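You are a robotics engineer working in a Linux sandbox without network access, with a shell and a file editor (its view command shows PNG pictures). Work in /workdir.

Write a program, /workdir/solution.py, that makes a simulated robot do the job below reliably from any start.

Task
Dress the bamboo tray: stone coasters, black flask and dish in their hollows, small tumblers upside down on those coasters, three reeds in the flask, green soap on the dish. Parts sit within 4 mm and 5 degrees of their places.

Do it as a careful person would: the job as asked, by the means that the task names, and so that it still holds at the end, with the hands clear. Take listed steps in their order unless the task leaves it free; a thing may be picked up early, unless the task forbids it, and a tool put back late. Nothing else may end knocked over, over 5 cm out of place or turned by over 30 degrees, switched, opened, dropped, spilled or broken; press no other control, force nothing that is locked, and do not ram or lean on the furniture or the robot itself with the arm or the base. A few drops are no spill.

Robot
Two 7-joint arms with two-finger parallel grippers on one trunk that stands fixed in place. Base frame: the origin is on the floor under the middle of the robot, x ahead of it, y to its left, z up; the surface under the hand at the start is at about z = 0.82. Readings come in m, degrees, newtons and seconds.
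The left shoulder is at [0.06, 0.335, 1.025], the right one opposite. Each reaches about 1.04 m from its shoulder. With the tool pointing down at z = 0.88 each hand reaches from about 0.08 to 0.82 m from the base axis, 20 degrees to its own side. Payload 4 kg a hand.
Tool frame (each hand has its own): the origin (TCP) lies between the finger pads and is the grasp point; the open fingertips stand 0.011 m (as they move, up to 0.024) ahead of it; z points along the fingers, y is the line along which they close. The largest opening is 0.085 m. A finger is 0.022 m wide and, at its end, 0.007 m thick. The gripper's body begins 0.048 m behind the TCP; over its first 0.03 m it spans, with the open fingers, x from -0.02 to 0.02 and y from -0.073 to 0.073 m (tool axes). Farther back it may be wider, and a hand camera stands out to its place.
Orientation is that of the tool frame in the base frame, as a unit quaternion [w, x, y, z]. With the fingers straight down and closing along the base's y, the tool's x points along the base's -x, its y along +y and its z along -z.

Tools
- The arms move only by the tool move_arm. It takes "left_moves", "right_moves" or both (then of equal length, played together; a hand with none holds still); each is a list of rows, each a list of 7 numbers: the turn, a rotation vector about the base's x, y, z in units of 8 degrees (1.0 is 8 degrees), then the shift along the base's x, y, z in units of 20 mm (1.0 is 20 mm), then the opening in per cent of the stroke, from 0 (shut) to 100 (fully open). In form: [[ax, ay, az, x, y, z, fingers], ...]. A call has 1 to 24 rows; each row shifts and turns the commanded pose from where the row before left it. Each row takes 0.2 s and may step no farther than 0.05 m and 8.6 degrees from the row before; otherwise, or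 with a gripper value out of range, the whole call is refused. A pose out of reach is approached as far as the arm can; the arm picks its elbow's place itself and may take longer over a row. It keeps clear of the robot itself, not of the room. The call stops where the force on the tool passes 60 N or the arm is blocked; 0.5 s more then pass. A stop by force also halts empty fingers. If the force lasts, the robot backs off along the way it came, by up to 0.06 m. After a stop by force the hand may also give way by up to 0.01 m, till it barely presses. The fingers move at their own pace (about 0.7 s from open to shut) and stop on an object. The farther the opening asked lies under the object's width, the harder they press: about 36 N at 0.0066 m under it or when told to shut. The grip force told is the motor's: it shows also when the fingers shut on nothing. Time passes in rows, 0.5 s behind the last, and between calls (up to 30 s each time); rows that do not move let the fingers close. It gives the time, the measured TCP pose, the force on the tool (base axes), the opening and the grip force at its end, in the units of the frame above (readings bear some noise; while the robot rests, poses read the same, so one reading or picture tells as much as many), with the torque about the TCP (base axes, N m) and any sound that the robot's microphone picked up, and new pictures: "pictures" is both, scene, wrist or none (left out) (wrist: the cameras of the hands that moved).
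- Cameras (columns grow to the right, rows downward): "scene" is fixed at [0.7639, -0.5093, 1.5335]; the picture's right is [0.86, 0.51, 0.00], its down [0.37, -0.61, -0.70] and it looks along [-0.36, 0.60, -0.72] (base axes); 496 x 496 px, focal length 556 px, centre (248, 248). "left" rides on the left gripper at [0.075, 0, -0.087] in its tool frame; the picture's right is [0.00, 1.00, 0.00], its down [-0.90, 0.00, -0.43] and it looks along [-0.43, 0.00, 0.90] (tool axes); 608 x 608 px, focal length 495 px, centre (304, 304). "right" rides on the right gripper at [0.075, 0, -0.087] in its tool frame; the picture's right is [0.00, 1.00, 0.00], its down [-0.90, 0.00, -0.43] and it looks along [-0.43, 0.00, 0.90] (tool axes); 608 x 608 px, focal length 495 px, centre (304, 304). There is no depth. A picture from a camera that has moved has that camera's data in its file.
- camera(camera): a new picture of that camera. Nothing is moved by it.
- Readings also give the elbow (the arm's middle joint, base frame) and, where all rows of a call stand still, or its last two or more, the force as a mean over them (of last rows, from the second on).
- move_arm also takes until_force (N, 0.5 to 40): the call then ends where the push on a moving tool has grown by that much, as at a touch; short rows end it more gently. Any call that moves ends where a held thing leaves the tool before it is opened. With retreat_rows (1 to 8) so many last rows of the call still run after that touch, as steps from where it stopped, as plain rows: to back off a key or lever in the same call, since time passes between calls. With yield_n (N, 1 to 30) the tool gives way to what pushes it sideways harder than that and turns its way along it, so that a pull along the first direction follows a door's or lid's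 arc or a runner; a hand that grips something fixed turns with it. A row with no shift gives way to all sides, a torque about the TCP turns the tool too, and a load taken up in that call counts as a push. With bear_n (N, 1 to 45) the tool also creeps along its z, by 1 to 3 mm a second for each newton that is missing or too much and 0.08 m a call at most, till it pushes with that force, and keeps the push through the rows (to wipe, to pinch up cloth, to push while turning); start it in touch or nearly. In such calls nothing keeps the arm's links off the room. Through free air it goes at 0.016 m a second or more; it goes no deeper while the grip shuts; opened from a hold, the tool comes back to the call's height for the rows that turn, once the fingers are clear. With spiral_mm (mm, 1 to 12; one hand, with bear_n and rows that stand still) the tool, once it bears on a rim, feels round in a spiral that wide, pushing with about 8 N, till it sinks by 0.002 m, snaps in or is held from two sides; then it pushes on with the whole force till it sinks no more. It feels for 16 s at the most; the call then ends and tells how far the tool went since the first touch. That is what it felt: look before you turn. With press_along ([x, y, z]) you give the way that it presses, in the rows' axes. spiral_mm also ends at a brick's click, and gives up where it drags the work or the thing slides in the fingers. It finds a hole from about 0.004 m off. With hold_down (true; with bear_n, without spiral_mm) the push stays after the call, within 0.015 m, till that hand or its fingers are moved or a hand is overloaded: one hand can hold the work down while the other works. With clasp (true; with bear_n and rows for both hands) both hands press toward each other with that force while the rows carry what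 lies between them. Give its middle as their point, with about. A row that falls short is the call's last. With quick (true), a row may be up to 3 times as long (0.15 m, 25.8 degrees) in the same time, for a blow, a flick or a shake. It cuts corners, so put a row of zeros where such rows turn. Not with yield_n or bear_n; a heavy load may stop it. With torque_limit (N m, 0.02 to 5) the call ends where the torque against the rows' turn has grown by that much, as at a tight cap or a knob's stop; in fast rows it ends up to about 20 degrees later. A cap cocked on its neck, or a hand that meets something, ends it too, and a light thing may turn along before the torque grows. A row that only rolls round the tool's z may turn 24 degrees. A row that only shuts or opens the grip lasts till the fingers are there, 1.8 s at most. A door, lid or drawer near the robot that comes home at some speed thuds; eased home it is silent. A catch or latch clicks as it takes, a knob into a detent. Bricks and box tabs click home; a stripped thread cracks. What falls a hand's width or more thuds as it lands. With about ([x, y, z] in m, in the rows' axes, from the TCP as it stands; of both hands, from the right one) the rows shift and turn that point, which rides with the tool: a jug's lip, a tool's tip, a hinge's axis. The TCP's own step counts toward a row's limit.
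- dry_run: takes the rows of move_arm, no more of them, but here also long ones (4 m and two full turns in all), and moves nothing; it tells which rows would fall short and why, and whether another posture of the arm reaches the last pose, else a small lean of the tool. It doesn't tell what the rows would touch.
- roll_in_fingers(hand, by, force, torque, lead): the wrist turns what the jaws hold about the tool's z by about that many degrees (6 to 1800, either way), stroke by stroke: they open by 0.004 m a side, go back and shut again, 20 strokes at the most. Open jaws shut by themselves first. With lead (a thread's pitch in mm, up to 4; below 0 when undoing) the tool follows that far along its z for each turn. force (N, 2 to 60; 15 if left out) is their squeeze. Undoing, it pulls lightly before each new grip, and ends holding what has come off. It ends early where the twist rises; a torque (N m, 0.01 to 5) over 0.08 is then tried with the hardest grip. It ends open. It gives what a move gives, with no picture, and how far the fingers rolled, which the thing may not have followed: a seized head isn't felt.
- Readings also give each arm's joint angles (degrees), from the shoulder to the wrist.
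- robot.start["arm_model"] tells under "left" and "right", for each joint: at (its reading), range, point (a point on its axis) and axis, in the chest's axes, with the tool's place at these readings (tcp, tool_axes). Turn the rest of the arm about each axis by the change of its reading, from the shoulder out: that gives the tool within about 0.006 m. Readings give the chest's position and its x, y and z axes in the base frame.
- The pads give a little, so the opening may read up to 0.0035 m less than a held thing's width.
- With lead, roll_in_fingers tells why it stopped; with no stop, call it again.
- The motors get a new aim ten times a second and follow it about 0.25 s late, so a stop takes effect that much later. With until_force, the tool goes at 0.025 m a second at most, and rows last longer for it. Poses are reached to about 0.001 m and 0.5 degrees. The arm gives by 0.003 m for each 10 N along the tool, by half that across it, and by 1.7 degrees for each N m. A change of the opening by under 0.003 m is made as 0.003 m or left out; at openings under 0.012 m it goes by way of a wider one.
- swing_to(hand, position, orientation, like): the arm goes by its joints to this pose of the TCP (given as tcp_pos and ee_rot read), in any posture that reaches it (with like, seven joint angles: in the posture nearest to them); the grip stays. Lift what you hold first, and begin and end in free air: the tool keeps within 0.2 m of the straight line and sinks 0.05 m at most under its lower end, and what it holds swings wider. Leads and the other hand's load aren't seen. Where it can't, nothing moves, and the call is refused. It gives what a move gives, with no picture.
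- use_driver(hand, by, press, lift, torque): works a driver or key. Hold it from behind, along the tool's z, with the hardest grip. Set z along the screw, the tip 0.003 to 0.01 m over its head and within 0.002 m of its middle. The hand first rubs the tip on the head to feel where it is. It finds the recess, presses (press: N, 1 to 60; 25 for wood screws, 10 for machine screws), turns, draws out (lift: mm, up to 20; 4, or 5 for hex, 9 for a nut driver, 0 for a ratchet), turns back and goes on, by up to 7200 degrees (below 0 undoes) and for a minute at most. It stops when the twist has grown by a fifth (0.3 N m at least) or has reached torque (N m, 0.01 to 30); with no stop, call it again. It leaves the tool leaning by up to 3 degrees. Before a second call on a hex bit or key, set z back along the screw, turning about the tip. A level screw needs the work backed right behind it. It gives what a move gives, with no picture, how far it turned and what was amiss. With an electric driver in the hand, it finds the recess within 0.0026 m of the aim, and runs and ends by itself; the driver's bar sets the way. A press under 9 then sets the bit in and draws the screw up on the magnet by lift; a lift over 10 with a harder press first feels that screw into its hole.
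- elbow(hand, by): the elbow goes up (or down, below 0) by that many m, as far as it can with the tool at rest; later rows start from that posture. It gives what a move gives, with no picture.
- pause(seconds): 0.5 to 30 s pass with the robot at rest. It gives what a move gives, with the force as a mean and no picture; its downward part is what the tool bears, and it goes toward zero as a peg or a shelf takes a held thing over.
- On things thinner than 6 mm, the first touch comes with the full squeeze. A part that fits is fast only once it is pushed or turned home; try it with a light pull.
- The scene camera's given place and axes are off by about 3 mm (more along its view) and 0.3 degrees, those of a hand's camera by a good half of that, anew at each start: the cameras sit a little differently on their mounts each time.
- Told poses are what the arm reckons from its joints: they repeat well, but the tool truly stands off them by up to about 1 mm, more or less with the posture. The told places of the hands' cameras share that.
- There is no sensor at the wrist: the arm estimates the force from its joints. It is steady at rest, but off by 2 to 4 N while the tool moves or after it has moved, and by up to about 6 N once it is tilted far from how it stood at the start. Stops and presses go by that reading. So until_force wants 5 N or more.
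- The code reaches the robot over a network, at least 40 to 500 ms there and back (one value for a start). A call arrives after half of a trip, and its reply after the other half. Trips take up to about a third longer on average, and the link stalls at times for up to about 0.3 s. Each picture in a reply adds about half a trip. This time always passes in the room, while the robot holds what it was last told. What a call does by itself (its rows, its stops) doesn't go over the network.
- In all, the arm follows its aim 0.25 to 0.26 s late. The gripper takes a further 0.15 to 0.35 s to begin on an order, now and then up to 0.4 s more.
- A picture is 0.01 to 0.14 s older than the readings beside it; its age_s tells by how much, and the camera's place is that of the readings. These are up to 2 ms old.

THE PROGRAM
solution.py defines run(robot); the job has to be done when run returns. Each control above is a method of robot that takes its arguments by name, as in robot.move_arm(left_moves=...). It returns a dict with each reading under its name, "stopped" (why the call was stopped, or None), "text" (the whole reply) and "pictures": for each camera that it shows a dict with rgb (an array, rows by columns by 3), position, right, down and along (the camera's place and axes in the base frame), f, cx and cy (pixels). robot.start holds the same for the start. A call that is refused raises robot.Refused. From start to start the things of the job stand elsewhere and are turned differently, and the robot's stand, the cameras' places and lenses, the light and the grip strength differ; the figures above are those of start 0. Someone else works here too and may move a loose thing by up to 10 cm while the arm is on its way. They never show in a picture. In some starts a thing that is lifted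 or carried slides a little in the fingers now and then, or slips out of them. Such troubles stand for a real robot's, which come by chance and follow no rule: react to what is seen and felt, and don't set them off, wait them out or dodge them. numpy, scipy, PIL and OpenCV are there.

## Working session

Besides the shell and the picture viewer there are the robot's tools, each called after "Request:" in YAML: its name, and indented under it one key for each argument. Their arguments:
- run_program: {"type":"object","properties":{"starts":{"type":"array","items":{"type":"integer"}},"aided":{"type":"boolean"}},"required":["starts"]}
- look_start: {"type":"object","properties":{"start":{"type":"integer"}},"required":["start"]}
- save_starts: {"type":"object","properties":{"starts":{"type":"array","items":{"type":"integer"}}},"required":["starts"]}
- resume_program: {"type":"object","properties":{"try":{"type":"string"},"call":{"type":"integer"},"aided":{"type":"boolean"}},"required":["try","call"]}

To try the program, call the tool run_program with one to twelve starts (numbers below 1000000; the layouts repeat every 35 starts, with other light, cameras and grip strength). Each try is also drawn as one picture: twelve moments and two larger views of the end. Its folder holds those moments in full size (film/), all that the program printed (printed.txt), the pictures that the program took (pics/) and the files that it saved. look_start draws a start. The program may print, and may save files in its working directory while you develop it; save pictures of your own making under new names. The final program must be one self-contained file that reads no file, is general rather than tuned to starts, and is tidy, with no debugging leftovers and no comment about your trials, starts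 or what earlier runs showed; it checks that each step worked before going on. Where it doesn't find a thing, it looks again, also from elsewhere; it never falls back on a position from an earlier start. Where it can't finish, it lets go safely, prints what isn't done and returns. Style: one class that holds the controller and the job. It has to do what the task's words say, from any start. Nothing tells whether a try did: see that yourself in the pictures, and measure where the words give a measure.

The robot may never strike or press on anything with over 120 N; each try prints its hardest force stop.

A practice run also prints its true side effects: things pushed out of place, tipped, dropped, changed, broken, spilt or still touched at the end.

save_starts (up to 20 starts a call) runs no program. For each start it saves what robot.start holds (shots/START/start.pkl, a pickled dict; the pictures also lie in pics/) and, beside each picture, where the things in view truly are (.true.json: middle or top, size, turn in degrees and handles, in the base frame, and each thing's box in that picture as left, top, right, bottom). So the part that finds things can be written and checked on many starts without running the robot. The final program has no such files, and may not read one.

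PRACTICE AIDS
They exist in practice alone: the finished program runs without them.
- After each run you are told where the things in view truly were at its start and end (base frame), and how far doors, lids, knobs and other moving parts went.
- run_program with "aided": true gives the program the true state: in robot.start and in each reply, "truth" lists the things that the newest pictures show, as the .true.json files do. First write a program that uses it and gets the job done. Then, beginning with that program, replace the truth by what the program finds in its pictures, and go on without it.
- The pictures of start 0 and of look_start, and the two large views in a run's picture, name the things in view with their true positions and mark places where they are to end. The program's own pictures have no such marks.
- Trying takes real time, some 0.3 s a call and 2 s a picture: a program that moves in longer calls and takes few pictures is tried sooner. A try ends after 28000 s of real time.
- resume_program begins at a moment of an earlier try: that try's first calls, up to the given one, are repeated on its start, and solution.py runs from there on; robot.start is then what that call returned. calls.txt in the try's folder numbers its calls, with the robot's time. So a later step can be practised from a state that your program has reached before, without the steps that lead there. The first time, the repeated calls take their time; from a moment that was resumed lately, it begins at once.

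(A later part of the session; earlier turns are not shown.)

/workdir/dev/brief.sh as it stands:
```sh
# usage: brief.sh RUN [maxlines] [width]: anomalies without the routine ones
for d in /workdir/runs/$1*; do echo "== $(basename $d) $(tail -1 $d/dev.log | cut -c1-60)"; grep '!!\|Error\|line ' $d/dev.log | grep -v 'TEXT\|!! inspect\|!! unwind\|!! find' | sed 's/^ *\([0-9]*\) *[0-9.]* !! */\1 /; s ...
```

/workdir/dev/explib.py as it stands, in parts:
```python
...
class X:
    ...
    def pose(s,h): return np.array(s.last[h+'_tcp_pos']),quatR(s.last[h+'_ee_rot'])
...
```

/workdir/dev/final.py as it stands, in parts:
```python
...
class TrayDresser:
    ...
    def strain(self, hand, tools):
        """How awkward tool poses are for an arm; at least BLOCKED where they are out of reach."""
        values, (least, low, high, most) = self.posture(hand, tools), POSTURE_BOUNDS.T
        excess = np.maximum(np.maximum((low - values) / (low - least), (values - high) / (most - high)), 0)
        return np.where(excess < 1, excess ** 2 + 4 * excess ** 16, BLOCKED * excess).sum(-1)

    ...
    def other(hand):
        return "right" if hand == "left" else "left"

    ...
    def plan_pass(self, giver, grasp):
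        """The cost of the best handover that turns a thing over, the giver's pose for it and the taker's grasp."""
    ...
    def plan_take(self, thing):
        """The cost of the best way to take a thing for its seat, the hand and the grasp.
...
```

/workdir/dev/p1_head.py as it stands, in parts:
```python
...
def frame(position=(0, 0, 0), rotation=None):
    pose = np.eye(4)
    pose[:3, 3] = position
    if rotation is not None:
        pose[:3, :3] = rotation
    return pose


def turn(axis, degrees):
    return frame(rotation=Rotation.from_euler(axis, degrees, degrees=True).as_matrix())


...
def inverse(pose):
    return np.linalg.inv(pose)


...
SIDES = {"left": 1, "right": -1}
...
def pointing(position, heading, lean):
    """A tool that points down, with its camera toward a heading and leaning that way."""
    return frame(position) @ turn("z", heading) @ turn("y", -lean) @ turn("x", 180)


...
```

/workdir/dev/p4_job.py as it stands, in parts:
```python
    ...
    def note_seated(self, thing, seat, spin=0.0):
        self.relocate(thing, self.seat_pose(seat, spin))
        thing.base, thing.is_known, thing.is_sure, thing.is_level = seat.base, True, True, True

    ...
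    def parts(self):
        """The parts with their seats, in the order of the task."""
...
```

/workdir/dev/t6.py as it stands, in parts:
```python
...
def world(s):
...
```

Request:
run_program:
  starts: [212,213,214,215,216,217,218,219,220,221,222,223]

```text
start 212: the program ran to its end; ended at 624 s after 256 calls; force stops 0; side effects: none; picture: runs/023_start212/film.png
truly, at the start (base frame, m): bamboo tray middle [0.797, -0.105, 0.827], turned 87.0 degrees; stone coaster middle [0.594, 0.189, 0.825], turned -3.0 degrees; small tumbler middle [0.566, 0.105, 0.859], turned -71.0 degrees; stone coaster middle [0.736, 0.184, 0.825], turned -22.0 degrees; small tumbler middle [0.56, -0.024, 0.859], turned -144.0 degrees; scent flask middle [0.644, -0.044, 0.855], turned 112.0 degrees; thick reed middle [0.668, -0.141, 0.911], turned -96.0 degrees; thick reed middle [0.665, -0.173, 0.911], turned -96.0 degrees; thick reed middle [0.661, -0.205, 0.911], turned -96.0 degrees; small dish middle [0.572, -0.164, 0.827], turned 4.0 degrees; soap cake middle [0.692, 0.039, 0.828], turned -4.0 degrees; reed stand middle [0.666, -0.175, 0.837], turned -96.0 degrees
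truly, at the end (base frame, m): bamboo tray middle [0.797, -0.105, 0.827], turned 87.0 degrees; stone coaster middle [0.796, -0.147, 0.836], turned 29.0 degrees; small tumbler middle [0.796, -0.147, 0.881], turned 69.0 degrees; stone coaster middle [0.792, -0.231, 0.836], turned -40.0 degrees; small tumbler middle [0.792, -0.231, 0.881], turned 82.0 degrees; scent flask middle [0.799, -0.062, 0.866], turned 87.0 degrees; thick reed middle [0.799, -0.062, 0.931], turned -63.0 degrees; thick reed middle [0.8, -0.042, 0.931], turned -17.0 degrees; thick reed middle [0.797, -0.082, 0.931], turned -56.0 degrees; small dish middle [0.803, 0.022, 0.838], turned -93.0 degrees; soap cake middle [0.803, 0.022, 0.851], turned 23.0 degrees
truly, parts that move: bamboo box drawer slides from 0 (shut) to 150 (open) mm: 0 at the start, 0 to 0 on the way, 0 at the end; hair dryer switch slides from 0 (shut) to 16 (open) mm: -0 at the start, -0 to -0 on the way, -0 at the end
The tray is dressed.

start 213: the program ran to its end; ended at 691 s after 285 calls; force stops 0; side effects: none; picture: runs/023_start213/film.png
truly, at the start (base frame, m): bamboo tray middle [0.629, -0.051, 0.827], turned -90.0 degrees; stone coaster middle [0.586, 0.178, 0.825], turned -175.0 degrees; small tumbler middle [0.509, 0.26, 0.859], turned 8.0 degrees; stone coaster middle [0.484, 0.002, 0.825], turned -95.0 degrees; small tumbler middle [0.378, -0.123, 0.859], turned -136.0 degrees; scent flask middle [0.47, -0.098, 0.855], turned 125.0 degrees; thick reed middle [0.524, -0.179, 0.911], turned -88.0 degrees; thick reed middle [0.525, -0.211, 0.911], turned -88.0 degrees; thick reed middle [0.526, -0.243, 0.911], turned -88.0 degrees; small dish middle [0.501, -0.357, 0.827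], turned -91.0 degrees; soap cake middle [0.454, 0.081, 0.828], turned 55.0 degrees; reed stand middle [0.527, -0.213, 0.837], turned -88.0 degrees
truly, at the end (base frame, m): bamboo tray middle [0.629, -0.051, 0.827], turned -90.0 degrees; stone coaster middle [0.63, 0.075, 0.836], turned 155.0 degrees; small tumbler middle [0.629, 0.075, 0.881], turned 51.0 degrees; stone coaster middle [0.629, -0.009, 0.836], turned -62.0 degrees; small tumbler middle [0.629, -0.01, 0.881], turned 114.0 degrees; scent flask middle [0.63, -0.093, 0.866], turned 90.0 degrees; thick reed middle [0.63, -0.093, 0.931], turned -110.0 degrees; thick reed middle [0.63, -0.073, 0.931], turned -117.0 degrees; thick reed middle [0.63, -0.113, 0.931], turned -44.0 degrees; small dish middle [0.63, -0.177, 0.838], turned -90.0 degrees; soap cake middle [0.63, -0.177, 0.851], turned 11.0 degrees; drinking glass middle [0.583, -0.592, 0.864], turned -83.0 degrees
truly, parts that move: hair dryer switch slides from 0 (shut) to 16 (open) mm: -0 at the start, -0 to -0 on the way, -0 at the end; bamboo box drawer slides from 0 (shut) to 150 (open) mm: 0 at the start, 0 to 0 on the way, 0 at the end
The tray is dressed.

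start 214: the program ran to its end; ended at 646 s after 263 calls; force stops 0; side effects: none; picture: runs/023_start214/film.png
truly, at the start (base frame, m): bamboo tray middle [0.672, 0.05, 0.827], turned -91.0 degrees; stone coaster middle [0.562, 0.205, 0.825], turned -89.0 degrees; small tumbler middle [0.48, 0.341, 0.859], turned -157.0 degrees; stone coaster middle [0.453, 0.117, 0.825], turned -121.0 degrees; small tumbler middle [0.692, 0.345, 0.859], turned 76.0 degrees; scent flask middle [0.553, 0.06, 0.855], turned 21.0 degrees; thick reed middle [0.539, -0.031, 0.911], turned -95.0 degrees; thick reed middle [0.536, -0.062, 0.911], turned -95.0 degrees; thick reed middle [0.533, -0.094, 0.911], turned -95.0 degrees; small dish middle [0.675, -0.212, 0.827], turned -51.0 degrees; soap cake middle [0.463, 0.253, 0.828], turned 54.0 degrees; drinking glass middle [0.633, -0.492, 0.864], turned -83.0 degrees; hair dryer middle [0.836, 0.345, 0.857], turned -90.0 degrees; reed stand middle [0.538, -0.064, 0.837], turned -95.0 degrees; spent reed middle [0.85, 0.148, 0.917], turned -90.0 degrees; hair dryer switch middle [0.857, 0.298, 0.869], slid to -0.0 (shut 0.0, open 0.016)
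truly, at the end (base frame, m): bamboo tray middle [0.672, 0.05, 0.827], turned -91.0 degrees; stone coaster middle [0.674, 0.177, 0.836], turned -121.0 degrees; small tumbler middle [0.673, 0.092, 0.881], turned -114.0 degrees; stone coaster middle [0.674, 0.092, 0.836], turned -91.0 degrees; small tumbler middle [0.675, 0.176, 0.881], turned -15.0 degrees; scent flask middle [0.671, 0.008, 0.866], turned 89.0 degrees; thick reed middle [0.671, 0.008, 0.931], turned -46.0 degrees; thick reed middle [0.671, -0.013, 0.931], turned -105.0 degrees; thick reed middle [0.672, 0.028, 0.931], turned -166.0 degrees; small dish middle [0.671, -0.076, 0.838], turned 89.0 degrees; soap cake middle [0.67, -0.076, 0.851], turned 9.0 degrees; drinking glass middle [0.633, -0.492, 0.864], turned -83.0 degrees
truly, parts that move: hair dryer switch slides from 0 (shut) to 16 (open) mm: -0 at the start, -0 to -0 on the way, -0 at the end; bamboo box drawer slides from 0 (shut) to 150 (open) mm: 0 at the start, 0 to 0 on the way, 0 at the end
The tray is dressed.

start 215: the program ran to its end; ended at 531 s after 237 calls; force stops 0; side effects: none; picture: runs/023_start215/film.png
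truly, at the start (base frame, m): bamboo tray middle [0.635, -0.108, 0.827], turned -90.0 degrees; stone coaster middle [0.555, 0.173, 0.825], turned -159.0 degrees; small tumbler middle [0.429, 0.146, 0.859], turned 8.0 degrees; stone coaster middle [0.515, -0.039, 0.825], turned -84.0 degrees; small tumbler middle [0.417, -0.042, 0.859], turned -77.0 degrees; scent flask middle [0.628, -0.378, 0.855], turned -162.0 degrees; thick reed middle [0.519, -0.259, 0.911], turned -92.0 degrees; thick reed middle [0.518, -0.291, 0.911], turned -92.0 degrees; thick reed middle [0.517, -0.323, 0.911], turned -92.0 degrees; small dish middle [0.433, -0.267, 0.827], turned -85.0 degrees; soap cake middle [0.479, -0.179, 0.828], turned 93.0 degrees; reed stand middle [0.52, -0.293, 0.837], turned -92.0 degrees; spent reed middle [0.8, -0.002, 0.917], turned -90.0 degrees; drinking glass middle [0.583, -0.642, 0.864], turned -83.0 degrees; hair dryer middle [0.786, 0.195, 0.857], turned -90.0 degrees
truly, at the end (base frame, m): bamboo tray middle [0.635, -0.108, 0.827], turned -90.0 degrees; stone coaster middle [0.636, -0.066, 0.836], turned -173.0 degrees; small tumbler middle [0.636, -0.066, 0.881], turned 82.0 degrees; stone coaster middle [0.635, 0.019, 0.836], turned -127.0 degrees; small tumbler middle [0.635, 0.018, 0.881], turned 107.0 degrees; scent flask middle [0.636, -0.15, 0.866], turned -90.0 degrees; thick reed middle [0.636, -0.129, 0.931], turned -16.0 degrees; thick reed middle [0.635, -0.17, 0.931], turned -75.0 degrees; thick reed middle [0.635, -0.15, 0.931], turned -108.0 degrees; small dish middle [0.635, -0.234, 0.838], turned 90.0 degrees; soap cake middle [0.634, -0.234, 0.851], turned 168.0 degrees; drinking glass middle [0.583, -0.642, 0.864], turned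 -83.0 degrees; cleaning cloth middle [0.497, 0.848, 0.823], its own corners [[0.387, 0.963, 0.823], [0.381, 0.745, 0.823], [0.601, 0.738, 0.823], [0.607, 0.955, 0.823]], 100% lying open; mug middle [0.68, 0.8, 0.867], turned -50.0 degrees
truly, parts that move: hair dryer switch slides from 0 (shut) to 16 (open) mm: -0 at the start, -0 to -0 on the way, -0 at the end
The tray is dressed.

start 216: the program ran to its end; ended at 609 s after 263 calls; force stops 0; side effects: none; picture: runs/023_start216/film.png
truly, at the start (base frame, m): bamboo tray middle [0.689, 0.037, 0.827], turned 88.0 degrees; stone coaster middle [0.653, 0.34, 0.825], turned -5.0 degrees; small tumbler middle [0.462, 0.238, 0.859], turned 163.0 degrees; stone coaster middle [0.561, 0.176, 0.825], turned 136.0 degrees; small tumbler middle [0.448, 0.137, 0.859], turned -112.0 degrees; scent flask middle [0.58, 0.039, 0.855], turned -112.0 degrees; thick reed middle [0.575, -0.093, 0.911], turned -90.0 degrees; thick reed middle [0.576, -0.125, 0.911], turned -90.0 degrees; thick reed middle [0.576, -0.157, 0.911], turned -90.0 degrees; small dish middle [0.494, -0.106, 0.827], turned -7.0 degrees; soap cake middle [0.475, 0.006, 0.828], turned 38.0 degrees; drinking glass middle [0.633, -0.492, 0.864], turned -83.0 degrees
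truly, at the end (base frame, m): bamboo tray middle [0.689, 0.037, 0.827], turned 88.0 degrees; stone coaster middle [0.687, -0.006, 0.836], turned -24.0 degrees; small tumbler middle [0.687, -0.005, 0.881], turned -121.0 degrees; stone coaster middle [0.684, -0.089, 0.836], turned 28.0 degrees; small tumbler middle [0.685, -0.089, 0.881], turned 64.0 degrees; scent flask middle [0.691, 0.079, 0.866], turned -92.0 degrees; thick reed middle [0.691, 0.08, 0.931], turned -62.0 degrees; thick reed middle [0.69, 0.059, 0.931], turned -151.0 degrees; thick reed middle [0.691, 0.099, 0.931], turned -121.0 degrees; small dish middle [0.695, 0.163, 0.838], turned 88.0 degrees; soap cake middle [0.695, 0.162, 0.851], turned 5.0 degrees; drinking glass middle [0.633, -0.492, 0.864], turned -83.0 degrees
truly, parts that move: hair dryer switch slides from 0 (shut) to 16 (open) mm: -0 at the start, -0 to -0 on the way, -0 at the end; bamboo box drawer slides from 0 (shut) to 150 (open) mm: 0 at the start, 0 to 0 on the way, 0 at the end
The tray is dressed.

start 217: the program ran to its end; ended at 1652 s after 584 calls; force stops 0; side effects: gt tumbler1 broken; picture: runs/023_start217/film.png
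truly, at the start (base frame, m): bamboo tray middle [0.678, 0.098, 0.827], turned -92.0 degrees; stone coaster middle [0.563, 0.245, 0.825], turned 2.0 degrees; small tumbler middle [0.461, 0.258, 0.859], turned -75.0 degrees; stone coaster middle [0.521, 0.04, 0.825], turned 79.0 degrees; small tumbler middle [0.532, 0.134, 0.859], turned 47.0 degrees; scent flask middle [0.764, -0.161, 0.855], turned -115.0 degrees; thick reed middle [0.568, -0.032, 0.911], turned -101.0 degrees; thick reed middle [0.562, -0.064, 0.911], turned -101.0 degrees; thick reed middle [0.555, -0.095, 0.911], turned -101.0 degrees; small dish middle [0.527, -0.183, 0.827], turned 27.0 degrees; soap cake middle [0.59, 0.443, 0.828], turned -19.0 degrees; drinking glass middle [0.633, -0.442, 0.864], turned -83.0 degrees
truly, at the end (base frame, m): bamboo tray middle [0.678, 0.094, 0.827], turned -91.0 degrees; stone coaster middle [0.682, 0.221, 0.836], turned 15.0 degrees; small tumbler middle [0.679, 0.136, 0.881], turned 73.0 degrees; stone coaster middle [0.679, 0.135, 0.836], turned 16.0 degrees; small tumbler middle [7.423, -19.83, -60.013], turned -45.0 degrees; scent flask middle [0.678, 0.052, 0.866], turned -91.0 degrees; thick reed middle [0.678, 0.072, 0.931], turned -168.0 degrees; thick reed middle [0.677, 0.031, 0.931], turned -104.0 degrees; thick reed middle [0.678, 0.051, 0.931], turned -151.0 degrees; small dish middle [0.677, -0.033, 0.838], turned -91.0 degrees; soap cake middle [0.59, 0.443, 0.828], turned -19.0 degrees; drinking glass middle [0.633, -0.442, 0.864], turned -83.0 degrees
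truly, parts that move: hair dryer switch slides from 0 (shut) to 16 (open) mm: -0 at the start, -0 to -0 on the way, -0 at the end; bamboo box drawer slides from 0 (shut) to 150 (open) mm: 0 at the start, 0 to 0 on the way, 0 at the end
Not done: a tumbler isn't seen to be in its place; a soap isn't seen to be in its place.

start 218: the program ran to its end; ended at 673 s after 249 calls; force stops 0; side effects: none; picture: runs/023_start218/film.png
truly, at the start (base frame, m): bamboo tray middle [0.675, 0.01, 0.827], turned -92.0 degrees; stone coaster middle [0.559, 0.158, 0.825], turned -91.0 degrees; small tumbler middle [0.481, 0.286, 0.859], turned -71.0 degrees; stone coaster middle [0.659, 0.246, 0.825], turned 3.0 degrees; small tumbler middle [0.526, 0.025, 0.859], turned -30.0 degrees; scent flask middle [0.478, -0.243, 0.855], turned -166.0 degrees; thick reed middle [0.573, -0.09, 0.911], turned -85.0 degrees; thick reed middle [0.576, -0.122, 0.911], turned -85.0 degrees; thick reed middle [0.578, -0.154, 0.911], turned -85.0 degrees; small dish middle [0.578, -0.264, 0.827], turned -141.0 degrees; soap cake middle [0.478, 0.188, 0.828], turned -121.0 degrees; reed stand middle [0.578, -0.123, 0.837], turned -85.0 degrees
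truly, at the end (base frame, m): bamboo tray middle [0.675, 0.01, 0.827], turned -92.0 degrees; stone coaster middle [0.676, 0.052, 0.836], turned -78.0 degrees; small tumbler middle [0.676, 0.052, 0.881], turned 70.0 degrees; stone coaster middle [0.68, 0.135, 0.836], turned 31.0 degrees; small tumbler middle [0.679, 0.136, 0.881], turned -17.0 degrees; scent flask middle [0.674, -0.032, 0.866], turned -92.0 degrees; thick reed middle [0.675, -0.012, 0.931], turned -153.0 degrees; thick reed middle [0.673, -0.053, 0.931], turned -107.0 degrees; thick reed middle [0.673, -0.032, 0.931], turned -152.0 degrees; small dish middle [0.67, -0.116, 0.838], turned -92.0 degrees; soap cake middle [0.67, -0.116, 0.851], turned -109.0 degrees; drinking glass middle [0.633, -0.542, 0.864], turned -83.0 degrees
truly, parts that move: hair dryer switch slides from 0 (shut) to 16 (open) mm: -0 at the start, -0 to -0 on the way, -0 at the end
The tray is dressed.

start 219: the program ran to its end; ended at 1432 s after 524 calls; force stops 0; side effects: none; picture: runs/023_start219/film.png
truly, at the start (base frame, m): bamboo tray middle [0.736, -0.004, 0.827], turned -89.0 degrees; stone coaster middle [0.691, 0.235, 0.825], turned -122.0 degrees; small tumbler middle [0.536, 0.156, 0.859], turned 32.0 degrees; stone coaster middle [0.554, 0.285, 0.825], turned 71.0 degrees; small tumbler middle [0.51, 0.002, 0.859], turned 75.0 degrees; scent flask middle [0.577, -0.309, 0.855], turned -57.0 degrees; thick reed middle [0.633, -0.083, 0.911], turned -95.0 degrees; thick reed middle [0.63, -0.115, 0.911], turned -95.0 degrees; thick reed middle [0.627, -0.147, 0.911], turned -95.0 degrees; small dish middle [0.545, -0.129, 0.827], turned -136.0 degrees; soap cake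 middle [0.675, -0.314, 0.828], turned 15.0 degrees; reed stand middle [0.632, -0.117, 0.837], turned -95.0 degrees
truly, at the end (base frame, m): bamboo tray middle [0.736, -0.004, 0.827], turned -89.0 degrees; stone coaster middle [0.735, 0.122, 0.836], turned -120.0 degrees; small tumbler middle [0.735, 0.123, 0.881], turned -1.0 degrees; stone coaster middle [0.735, 0.037, 0.836], turned -17.0 degrees; scent flask middle [0.736, -0.046, 0.866], turned -89.0 degrees; thick reed middle [0.736, -0.066, 0.931], turned -50.0 degrees; thick reed middle [0.735, -0.025, 0.931], turned -57.0 degrees; thick reed middle [0.736, -0.045, 0.931], turned -164.0 degrees; small dish middle [0.738, -0.13, 0.838], turned -90.0 degrees; soap cake middle [0.675, -0.314, 0.828], turned 15.0 degrees; drinking glass middle [0.683, -0.542, 0.864], turned -83.0 degrees
truly, parts that move: hair dryer switch slides from 0 (shut) to 16 (open) mm: -0 at the start, -0 to -0 on the way, -0 at the end; top supply drawer slides from 0 (shut) to 360 (open) mm: 0 at the start, 0 to 0 on the way, 0 at the end
Not done: a tumbler isn't seen to be in its place; a soap isn't seen to be in its place.

start 220: the program ran to its end; ended at 563 s after 251 calls; force stops 0; side effects: none; picture: runs/023_start220/film.png
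truly, at the start (base frame, m): bamboo tray middle [0.688, -0.129, 0.827], turned -91.0 degrees; stone coaster middle [0.624, 0.16, 0.825], turned 124.0 degrees; small tumbler middle [0.518, 0.107, 0.859], turned 47.0 degrees; stone coaster middle [0.581, -0.005, 0.825], turned -95.0 degrees; small tumbler middle [0.575, 0.292, 0.859], turned -121.0 degrees; scent flask middle [0.47, -0.06, 0.855], turned 166.0 degrees; thick reed middle [0.582, -0.189, 0.911], turned -91.0 degrees; thick reed middle [0.582, -0.221, 0.911], turned -91.0 degrees; thick reed middle [0.581, -0.253, 0.911], turned -91.0 degrees; small dish middle [0.493, -0.162, 0.827], turned 75.0 degrees; soap cake middle [0.534, -0.336, 0.828], turned 128.0 degrees; reed stand middle [0.584, -0.222, 0.837], turned -91.0 degrees
truly, at the end (base frame, m): bamboo tray middle [0.688, -0.129, 0.827], turned -91.0 degrees; stone coaster middle [0.688, -0.087, 0.836], turned 137.0 degrees; small tumbler middle [0.691, -0.003, 0.881], turned -3.0 degrees; stone coaster middle [0.69, -0.002, 0.836], turned -112.0 degrees; small tumbler middle [0.689, -0.086, 0.881], turned 136.0 degrees; scent flask middle [0.687, -0.171, 0.866], turned 89.0 degrees; thick reed middle [0.687, -0.172, 0.931], turned -151.0 degrees; thick reed middle [0.688, -0.151, 0.931], turned -107.0 degrees; thick reed middle [0.687, -0.191, 0.931], turned -75.0 degrees; small dish middle [0.686, -0.255, 0.838], turned 89.0 degrees; soap cake middle [0.687, -0.255, 0.851], turned 112.0 degrees; drinking glass middle [0.633, -0.592, 0.864], turned -83.0 degrees
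truly, parts that move: hair dryer switch slides from 0 (shut) to 16 (open) mm: -0 at the start, -0 to -0 on the way, -0 at the end
The tray is dressed.

start 221: the program ran to its end; ended at 707 s after 272 calls; force stops 0; side effects: none; picture: runs/023_start221/film.png
truly, at the start (base frame, m): bamboo tray middle [0.67, 0.06, 0.827], turned -90.0 degrees; stone coaster middle [0.593, 0.36, 0.825], turned -87.0 degrees; small tumbler middle [0.461, 0.233, 0.859], turned -155.0 degrees; stone coaster middle [0.689, -0.205, 0.825], turned 5.0 degrees; small tumbler middle [0.512, 0.127, 0.859], turned 129.0 degrees; scent flask middle [0.448, -0.002, 0.855], turned -176.0 degrees; thick reed middle [0.556, -0.037, 0.911], turned -86.0 degrees; thick reed middle [0.559, -0.069, 0.911], turned -86.0 degrees; thick reed middle [0.561, -0.101, 0.911], turned -86.0 degrees; small dish middle [0.582, -0.181, 0.827], turned -142.0 degrees; soap cake middle [0.577, -0.287, 0.828], turned -113.0 degrees; reed stand middle [0.561, -0.07, 0.837], turned -86.0 degrees
truly, at the end (base frame, m): bamboo tray middle [0.67, 0.06, 0.827], turned -90.0 degrees; stone coaster middle [0.671, 0.186, 0.836], turned -163.0 degrees; small tumbler middle [0.67, 0.104, 0.881], turned 155.0 degrees; stone coaster middle [0.671, 0.103, 0.836], turned 67.0 degrees; small tumbler middle [0.671, 0.186, 0.881], turned -100.0 degrees; scent flask middle [0.67, 0.018, 0.866], turned -91.0 degrees; thick reed middle [0.67, 0.019, 0.931], turned -45.0 degrees; thick reed middle [0.67, -0.002, 0.931], turned -104.0 degrees; thick reed middle [0.669, 0.038, 0.931], turned -150.0 degrees; small dish middle [0.67, -0.066, 0.838], turned -91.0 degrees; soap cake middle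 [0.669, -0.066, 0.851], turned -128.0 degrees; drinking glass middle [0.633, -0.492, 0.864], turned -83.0 degrees
truly, parts that move: hair dryer switch slides from 0 (shut) to 16 (open) mm: -0 at the start, -0 to -0 on the way, -0 at the end; bamboo box drawer slides from 0 (shut) to 150 (open) mm: 0 at the start, 0 to 0 on the way, 0 at the end
The tray is dressed.

start 222: the program ran to its end; ended at 664 s after 276 calls; force stops 0; side effects: none; picture: runs/023_start222/film.png
truly, at the start (base frame, m): bamboo tray middle [0.722, 0.019, 0.827], turned 93.0 degrees; stone coaster middle [0.636, 0.319, 0.825], turned 20.0 degrees; small tumbler middle [0.601, 0.146, 0.859], turned 168.0 degrees; stone coaster middle [0.566, 0.006, 0.825], turned 36.0 degrees; small tumbler middle [0.508, 0.135, 0.859], turned -139.0 degrees; scent flask middle [0.717, -0.253, 0.855], turned 161.0 degrees; thick reed middle [0.62, -0.113, 0.911], turned -90.0 degrees; thick reed middle [0.62, -0.145, 0.911], turned -90.0 degrees; thick reed middle [0.62, -0.177, 0.911], turned -90.0 degrees; small dish middle [0.51, -0.142, 0.827], turned 40.0 degrees; soap cake middle [0.528, -0.261, 0.828], turned -143.0 degrees; reed stand middle [0.622, -0.147, 0.837], turned -90.0 degrees
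truly, at the end (base frame, m): bamboo tray middle [0.722, 0.019, 0.827], turned 93.0 degrees; stone coaster middle [0.725, -0.023, 0.836], turned 24.0 degrees; small tumbler middle [0.729, -0.107, 0.881], turned -136.0 degrees; stone coaster middle [0.73, -0.107, 0.836], turned -68.0 degrees; small tumbler middle [0.725, -0.023, 0.881], turned 172.0 degrees; scent flask middle [0.72, 0.061, 0.866], turned 93.0 degrees; thick reed middle [0.721, 0.041, 0.931], turned -57.0 degrees; thick reed middle [0.718, 0.081, 0.931], turned -56.0 degrees; thick reed middle [0.72, 0.06, 0.931], turned -178.0 degrees; small dish middle [0.716, 0.144, 0.838], turned 93.0 degrees; soap cake middle [0.717, 0.145, 0.851], turned -139.0 degrees; drinking glass middle [0.683, -0.542, 0.864], turned -83.0 degrees
truly, parts that move: hair dryer switch slides from 0 (shut) to 16 (open) mm: -0 at the start, -0 to -0 on the way, -0 at the end
The tray is dressed.

start 223: the program ran to its end; ended at 707 s after 281 calls; force stops 0; side effects: none; picture: runs/023_start223/film.png
truly, at the start (base frame, m): bamboo tray middle [0.676, -0.021, 0.827], turned -89.0 degrees; stone coaster middle [0.607, 0.241, 0.825], turned -62.0 degrees; small tumbler middle [0.494, 0.303, 0.859], turned -48.0 degrees; stone coaster middle [0.54, 0.092, 0.825], turned -116.0 degrees; small tumbler middle [0.562, -0.042, 0.859], turned -68.0 degrees; scent flask middle [0.47, -0.06, 0.855], turned -86.0 degrees; thick reed middle [0.559, -0.135, 0.911], turned -100.0 degrees; thick reed middle [0.553, -0.167, 0.911], turned -100.0 degrees; thick reed middle [0.548, -0.198, 0.911], turned -100.0 degrees; small dish middle [0.455, -0.189, 0.827], turned 160.0 degrees; soap cake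 middle [0.576, -0.276, 0.828], turned -4.0 degrees; reed stand middle [0.555, -0.169, 0.837], turned -100.0 degrees
truly, at the end (base frame, m): bamboo tray middle [0.676, -0.021, 0.827], turned -89.0 degrees; stone coaster middle [0.676, 0.021, 0.836], turned -135.0 degrees; small tumbler middle [0.675, 0.02, 0.881], turned 50.0 degrees; stone coaster middle [0.674, 0.104, 0.836], turned -176.0 degrees; small tumbler middle [0.673, 0.104, 0.881], turned 71.0 degrees; scent flask middle [0.678, -0.062, 0.866], turned -88.0 degrees; thick reed middle [0.678, -0.062, 0.931], turned -164.0 degrees; thick reed middle [0.678, -0.042, 0.931], turned -103.0 degrees; thick reed middle [0.678, -0.083, 0.931], turned -14.0 degrees; small dish middle [0.681, -0.147, 0.838], turned -89.0 degrees; soap cake middle [0.682, -0.147, 0.851], turned -18.0 degrees; drinking glass middle [0.633, -0.542, 0.864], turned -83.0 degrees
truly, parts that move: hair dryer switch slides from 0 (shut) to 16 (open) mm: -0 at the start, -0 to -0 on the way, -0 at the end
The tray is dressed.
```

```bash
cd /workdir/dev; sh brief.sh 023_start217 14 150; sh brief.sh 023_start219 14 150; for s in 212 213 214 215 216 218 220 221 222 223; do sh brief.sh 023_start$s 6 130 | grep -v "confirm failed\|pick -> "; done
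```

```text
== 023_start217 584 1651.6 END
34 SLIP [[0.5623, 0.2436, 0.8971]]
34 move left False miss [ 0. -0.3 -45. ] [ 0. -0.1 0.1]
34 pick -> False
38 search coaster 0.83 [564.3 246.7 820. ] t0 ; 0.37 [519.9 52. 845. ] t6 ;
44 confirm failed coaster views 1 tint True
45 pick -> False
47 confirm failed coaster views 1 tint True
51 search coaster 0.80 [592.3 185.7 820. ] t0 ; 0.35 [519.9 52.1 845.3] t6 ;
78 SLIP [[0.5197, 0.0405, 0.9427]]
78 pick -> False
82 search coaster 0.85 [522.6 39.4 820. ] t0 ; 0.42 [675.3 217.7 841.6] t5 ;
129 SLIP [[0.5301, -0.1772, 1.0707]]
129 move right False miss [-144.4 -146.8 130. ] [ 0.1 -0. -58.4]
129 put ended holding
== 023_start219 524 1432.2 END
137 SLIP [[0.5131, 0.0018, 0.9514]]
137 move right False miss [ 0.7 -0.4 -46.1] [0. 0. 0.]
137 pick -> False
141 search tumbler 0.58 [510. 3.8 820. ] t0 ; 0.22 [514.2 2.8 898. ] t180 ; 0.20 [533. 109.6 846.8] t89 ;
152 SLIP [[0.5259, 0.0204, 1.0359]]
152 move right False miss [-34.1 -39.6 -94.8] [-63.4 -11.3 5.3]
156 search tumbler 0.33 [534. 152.5 846.8] t89 ; 0.31 [533.9 104.7 846.8] t89 ; 0.30 [534.3 211.3 846.8] t89 ;
158 confirm failed tumbler views 1 tint True
160 confirm failed tumbler views 1 tint True
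162 route -> None
164 route -> None
178 search tumbler 0.27 [ 735.3 -129.7 834. ] t0 ; 0.27 [ 723. -131. 912.] t180 ; 0.25 [706.9 -94.9 870.8] t89 ;
180 confirm failed tumbler views 1 tint True
184 confirm failed tumbler views 1 tint True
== 023_start212 256 623.9 END
== 023_start213 285 691.2 END
95 SLIP [[0.5755, -0.3263, 1.129]]
95 move right False miss [ -54.7 -148.3 187.9] [ 7.2 -7.1 -105.4]
95 put ended holding
99 search dish 0.63 [ 583.3 -322.3 835. ] t180 ; 0.48 [ 583.2 -322.2 820. ] t0 ; 0.45 [ 628.3 -181.9 852.6] t170 ;
== 023_start214 263 645.6 END
== 023_start215 237 531.4 END
== 023_start216 263 609.5 END
== 023_start218 249 673.0 END
== 023_start220 251 562.8 END
== 023_start221 272 707.1 END
== 023_start222 276 664.4 END
37 search coaster 0.84 [535.3 51.5 820. ] t0 ;
== 023_start223 281 706.8 END
95 search dish 0.71 [ 459.1 -133.4 820. ] t0 ;
```

```bash
cd /workdir/dev; sh brief.sh 023_start217 50 150 | tail -n +16 | head -22; echo; awk '$1>=141 && $1<=153' ../runs/023_start219/dev.log | cut -c1-150 | head -24; grep -h "fingers" ../runs/023_start217/dev.log | awk '$8>1 {printf "%s %s/%s>%.1f:%.0f ", $1,substr($4,1,1),$5,$7*1000,$8}' | cut -c1-400
```

```text
133 search dish 0.69 [ 506.8 -181.8 835. ] t180 ; 0.50 [ 506.7 -181.7 820. ] t0 ; 0.46 [664.9 -32.4 849. ] t180 ;
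179 SLIP [[0.5325, 0.1349, 0.997]]
179 move right False miss [-0.5 -0.1 0.9] [-0.1 -0.1 -0. ]
179 pick -> False
183 search tumbler 0.21 [667.9 -65.7 878.5] t101 ; 0.20 [644.3 181.6 855.3] t77 ; 0.19 [690.8 -21.2 870.8] t89 ;
185 route -> None
187 route -> None
201 search tumbler 0.30 [704.7 -33. 864.2] t91 ; 0.28 [ 881. -417.2 846.8] t88 ; 0.26 [634.7 -30.6 870.8] t89 ;
204 plan tumbler right cost 31.7 w 56 at [706.1 -33.7 861.4] az -2 lean 8
206 confirm failed tumbler views 1 tint True
207 pick -> False
209 plan tumbler left cost 32.6 w 56 at [705.9 -34.3 860.7] az -2 lean 8
214 confirm failed tumbler views 1 tint True
215 pick -> False
217 plan tumbler right cost 35.6 w 56 at [705.9 -34.2 860.1] az -2 lean -2
222 confirm failed tumbler views 1 tint True
223 pick -> False
225 plan tumbler left cost 37.0 w 56 at [705.7 -34.5 859.6] az -2 lean 8
230 confirm failed tumbler views 1 tint True
231 pick -> False
233 plan tumbler right cost 39.0 w 56 at [706. -34.1 858.8] az -2 lean -2
238 confirm failed tumbler views 1 tint True

141 335.6 !! search tumbler 0.58 [510.    3.8 820. ] t0 ; 0.22 [514.2   2.8 898. ] t180 ; 0.20 [533.  109.6 846.8] t89 ;
141 335.6 !! inspect tumbler
143 352.8    fit tumbler 0.73 [0.2 0.1 1.1] [ 0.  -0.   0.1] tilt 0.0 
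143 352.8 plan tumbler right cost 1.7 w 56 at [510.1   3.9 820. ] az 15 lean 10
143 352.8 pick right tumbler
145 356.4    fit tumbler 0.71 [ 0.8  0.2 -0.3] [-0.   0.  -0.2] tilt 0.0 
147 358.8    fit tumbler 0.66 [ 0.  -0.1 -0.6] [-0.   0.   0.2] tilt 0.0 
149 362.5    feel True [-0.6 -0.1 -0.3] F [2.0, -1.7, 2.3]
150 364.8    fingers right 52.1 -> 0.0556 18.1 [2.0, -1.7, 2.4]
151 367.0 pass_over right 
152 367.0 !! SLIP [[0.5259, 0.0204, 1.0359]]
152 367.0 !! TEXT heard: thud
152 368.9 !! move right False miss [-34.1 -39.6 -94.8] [-63.4 -11.3   5.3] q [ -9.8  40.9 -67.   80.9  26.2  56.1 -42.4] model [ 10.4  38.4   0.   97.
152 368.9 !! find tumbler
153 368.9 !! TEXT heard: thud, thud
33 l/52.0>63.7:42 60 l/52.0>63.3:42 77 l/52.0>63.9:42 91 l/52.0>63.7:42 110 r/50.5>54.1:24 127 r/64.0>75.9:42 147 l/44.0>55.9:42 158 r/64.0>75.9:41 178 r/52.1>54.7:20 293 r/52.1>55.2:20 304 l/43.6>52.0:34 324 r/-6.0>6.0:40 344 r/-6.0>6.0:40 368 l/-6.0>6.0:40 498 r/43.6>43.7:1 561 r/43.6>43.7:1 574 l/43.6>43.7:1 
```

View /workdir/runs/023_start219/film.png

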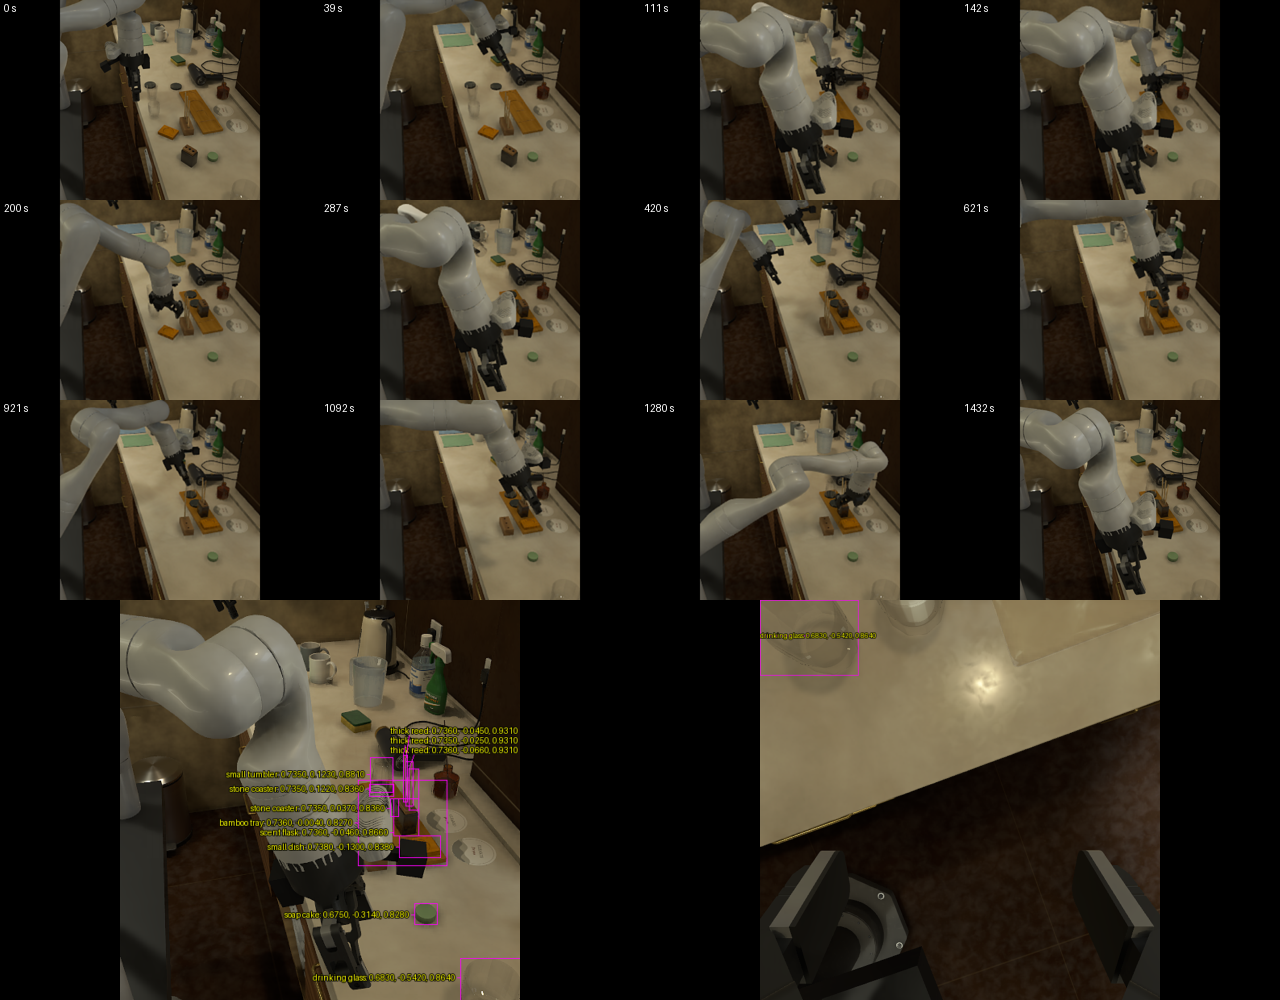

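```bash
cd /workdir/dev; cat dv.py | head -70; grep -h "TEXT" ../runs/023_start217/dev.log ../runs/023_start213/dev.log | cut -c1-80 | head; ls ../runs/023_start219/pics | awk -F_ '$1>=150 && $1<=180' | grep png | tr '\n' ' '
```

```text
import sys,time,pickle,json,glob
import numpy as np
from mont import mont
from fit0 import truth_of,tpose
exec(''.join(open('/workdir/dev/'+f).read() for f in('p1_head.py','p2_vision.py','p3_motion.py','p4_job.py')))
np.set_printoptions(precision=2,suppress=True,linewidth=200)
class Thing(Record):
    __eq__=object.__eq__; __hash__=object.__hash__
def draw(v,items,zoom=3,pad=20,gain=1.0,size=None,gamma=.7):
    D=TrayDresser; S=[]
    for e,p,cl in items:
        a,b=D.outline(e,p,v.pose[:3,3],cl); a,b=D.project(v,a)[0],D.project(v,b)[0]
        S+=[np.linspace(x,y,max(1,int(length(x-y)/4)),endpoint=False) for x,y in zip(a,b)]
    UV=np.vstack(S); lo=np.clip(UV.min(0)-pad,0,560).astype(int); hi=np.clip(UV.max(0)+pad,40,607).astype(int)
    im=v.image[lo[1]:hi[1],lo[0]:hi[0]]
    if size: zoom=size/max(im.shape[:2])
    im=255*(np.clip(im*gain,0,255)/255)**gamma
    im=cv2.resize(im.astype(np.uint8),None,fx=zoom,fy=zoom,interpolation=cv2.INTER_CUBIC)
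    for u in UV:
        q=((u-lo+.5)*zoom).astype(int); cv2.circle(im,(int(q[0]),int(q[1])),1 if zoom>3 else 0,(0,255,255),-1)
    return np.ascontiguousarray(im[...,::-1])

def load(run):
    d=sorted(glob.glob(f'/workdir/runs/{run}*'))[0] if '/' not in run else run
    L=Record(**pickle.load(open(d+'/log.pkl','rb'))); L.dir=d
    F=[f for f in sorted(glob.glob(d+'/pics/*.png')) if '/000_' not in f]; K=[(i,h) for i,c in enumerate(L.calls) if i for h in c[2]['pictures']]
    L.files=dict(zip(K,F)); L.files.update({(0,h):f'{d}/pics/000_{h}.png' for h in('left','right','scene')})
    return L
def getview(L,call,hand,pose=None,blockers=None):
    r=dict(L.calls[call][2]); r['pictures']={hand:dict(r['pictures'][hand],rgb=cv2.imread(L.files[call,hand])[...,::-1].copy())}
    D=TrayDresser(Record(start=r)); D.mounts=L.mounts; v=D.view(hand); v.call=call
    if blockers is not None: v.blockers=[Record(**b) for b in blockers]
    return v
def fitviews(L,f): return [getview(L,*a) for a in f['views']]
def showfits(L,pred,size=480,cols=4,which='pose',**kw):
    ims=[]
    for f in L.fits:
        if pred(f):
            v=getview(L,*f['views'][-1]); S=SHAPES[f['kind']]
            im=draw(v,[(S.edges,f[which],S.is_clear)],size=size,**kw)
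            cv2.putText(im,'%d %s %.2f'%(f['call'],f['kind'],f['support']),(3,14),0,.5,(0,0,255),1); ims.append(im)
    return ims
def truths(L,call,kind):
    from_names={'tray': 'bamboo tray', 'stand': 'reed stand', 'coaster': 'stone coaster', 'flask': 'scent flask','dish': 'small dish', 'soap': 'soap cake', 'tumbler': 'small tumbler', 'reed': 'thick reed'}
    return [t for t in L.calls[call][2].get('truth') or [] if t['name']==from_names[kind]]
def plane(v,pose,z,w,h,res,gain=1.,gamma=.6,grid=True,ax=(0,1)):
    a=(np.arange(int(w/res))+.5)*res-w/2; b=(np.arange(int(h/res))+.5)*res-h/2
    X=np.zeros((len(b),len(a),3))+z; X[...,ax[0]]+=a[None]; X[...,ax[1]]-=b[:,None]
    uv=TrayDresser.project(v,X@pose[:3,:3].T+pose[:3,3])[0].astype(np.float32); im=cv2.remap(v.image,uv,None,cv2.INTER_CUBIC)
    im=np.ascontiguousarray((255*(np.clip(im*gain,0,255)/255)**gamma).astype(np.uint8)[...,::-1])
    if grid:
        for x in np.arange(-200,200,1):
            for y in np.arange(-200,200,1):
                if abs(x)<w*500 and abs(y)<h*500 and (x%5==0 or y%5==0):
                    cv2.circle(im,(int((x/1000+w/2)/res),int((y/1000+h/2)/res)),1 if x%5==0 and y%5==0 else 0,(0,0,255) if x==0 or y==0 else (0,255,0),-1)
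    return im
def colours(L):
    out={}
    for h in SIDES:
        px=np.vstack([cv2.imread(L.files[k])[:350:8,::8,::-1].reshape(-1,3) for k in L.files if k[1]==h and k[0]<=20]).astype(float)
        out[h]=np.median(px[px[:,1]>np.median(px[:,1])],0)
    return out
def surveyviews(L):
    V=[getview(L,*k) for k in sorted(L.files) if k[0]<=20 and k[1]!='scene']
    D=TrayDresser(Record(start=L.calls[0][2])); D.mounts=L.mounts; D.counter_colours=colours(L); return D,V
129 321.5 !! TEXT heard: thud
179 471.1 !! TEXT heard: thud
181 476.4 !! TEXT heard: crash
 95 239.5 !! TEXT heard: thud
150_left.png 156_left.png 161_right.png 163_right.png 169_right.png 171_right.png 174_right.png 176_right.png 178_right.png 
```

```bash
cd /workdir/dev && mkdir -p old7 && cp p?_*.py old7/ && cat > t9.py <<'E'
from t6 import *
for s in (0,1,2,3,5,9,21,28,30):
    D=world(s)
    if len(D.things)<12: continue
    P=D.parts()
    for th in P[:4]: D.note_seated(th,th.seat)
    th=P[4]; c,h,g=D.plan_take(th); _,m,rg=D.plan_pass(h,g); off=g.pose@inverse(rg.pose); tk=D.other(h)
    side=turn("x",-90*SIDES[h])@pointing((0,0,0),0,20); out=[]
    for x in (.5,.56,.62,.68,.74):
        row=[]
        for z in (1.05,1.09,1.13):
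            M=np.array([frame((x,y,z))@turn('z',w)@side for y in(-.06,0,.06) for w in (-15,0,15)])
            row.append((D.strain(h,M)+D.strain(tk,M@off)).min())
        out.append('%.2f:%s'%(x,'/'.join('%.1f'%min(r,99) for r in row)))
    print(s,'%.2f'%D.things[0].pose[0,3],h,m[:3,3],*out)
E
python t9.py
```

```text
0 0.63 left [0.56 0.06 1.13] 0.50:0.6/0.4/0.3 0.56:0.2/0.2/0.2 0.62:0.2/0.2/0.1 0.68:0.1/0.1/0.1 0.74:0.1/0.1/0.1
1 0.77 right [ 0.56 -0.06  1.13] 0.50:0.6/0.4/0.3 0.56:0.2/0.2/0.2 0.62:0.2/0.2/0.1 0.68:0.1/0.1/0.1 0.74:0.1/0.1/0.1
2 0.80 left [ 0.56 -0.06  1.13] 0.50:0.4/0.4/0.3 0.56:0.1/0.1/0.1 0.62:0.1/0.1/0.1 0.68:0.1/0.1/0.1 0.74:0.1/0.0/0.0
3 0.63 left [0.56 0.   1.13] 0.50:0.2/0.1/0.1 0.56:0.1/0.0/0.0 0.62:0.0/0.0/0.0 0.68:0.0/0.0/0.0 0.74:0.0/0.0/0.0
5 0.64 right [0.56 0.   1.13] 0.50:0.2/0.1/0.1 0.56:0.1/0.0/0.0 0.62:0.0/0.0/0.0 0.68:0.0/0.0/0.0 0.74:0.0/0.0/0.0
9 0.74 right [0.56 0.06 1.13] 0.50:0.4/0.4/0.3 0.56:0.1/0.1/0.1 0.62:0.1/0.1/0.1 0.68:0.1/0.1/0.1 0.74:0.1/0.0/0.0
21 0.73 right [0.56 0.06 1.13] 0.50:0.4/0.4/0.3 0.56:0.1/0.1/0.1 0.62:0.1/0.1/0.1 0.68:0.1/0.1/0.1 0.74:0.1/0.0/0.0
28 0.79 right [ 0.56 -0.06  1.13] 0.50:0.6/0.4/0.3 0.56:0.2/0.2/0.2 0.62:0.2/0.2/0.1 0.68:0.1/0.1/0.1 0.74:0.1/0.1/0.1
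30 0.73 left [0.56 0.06 1.13] 0.50:0.6/0.4/0.3 0.56:0.2/0.2/0.2 0.62:0.2/0.2/0.1 0.68:0.1/0.1/0.1 0.74:0.1/0.1/0.1
```

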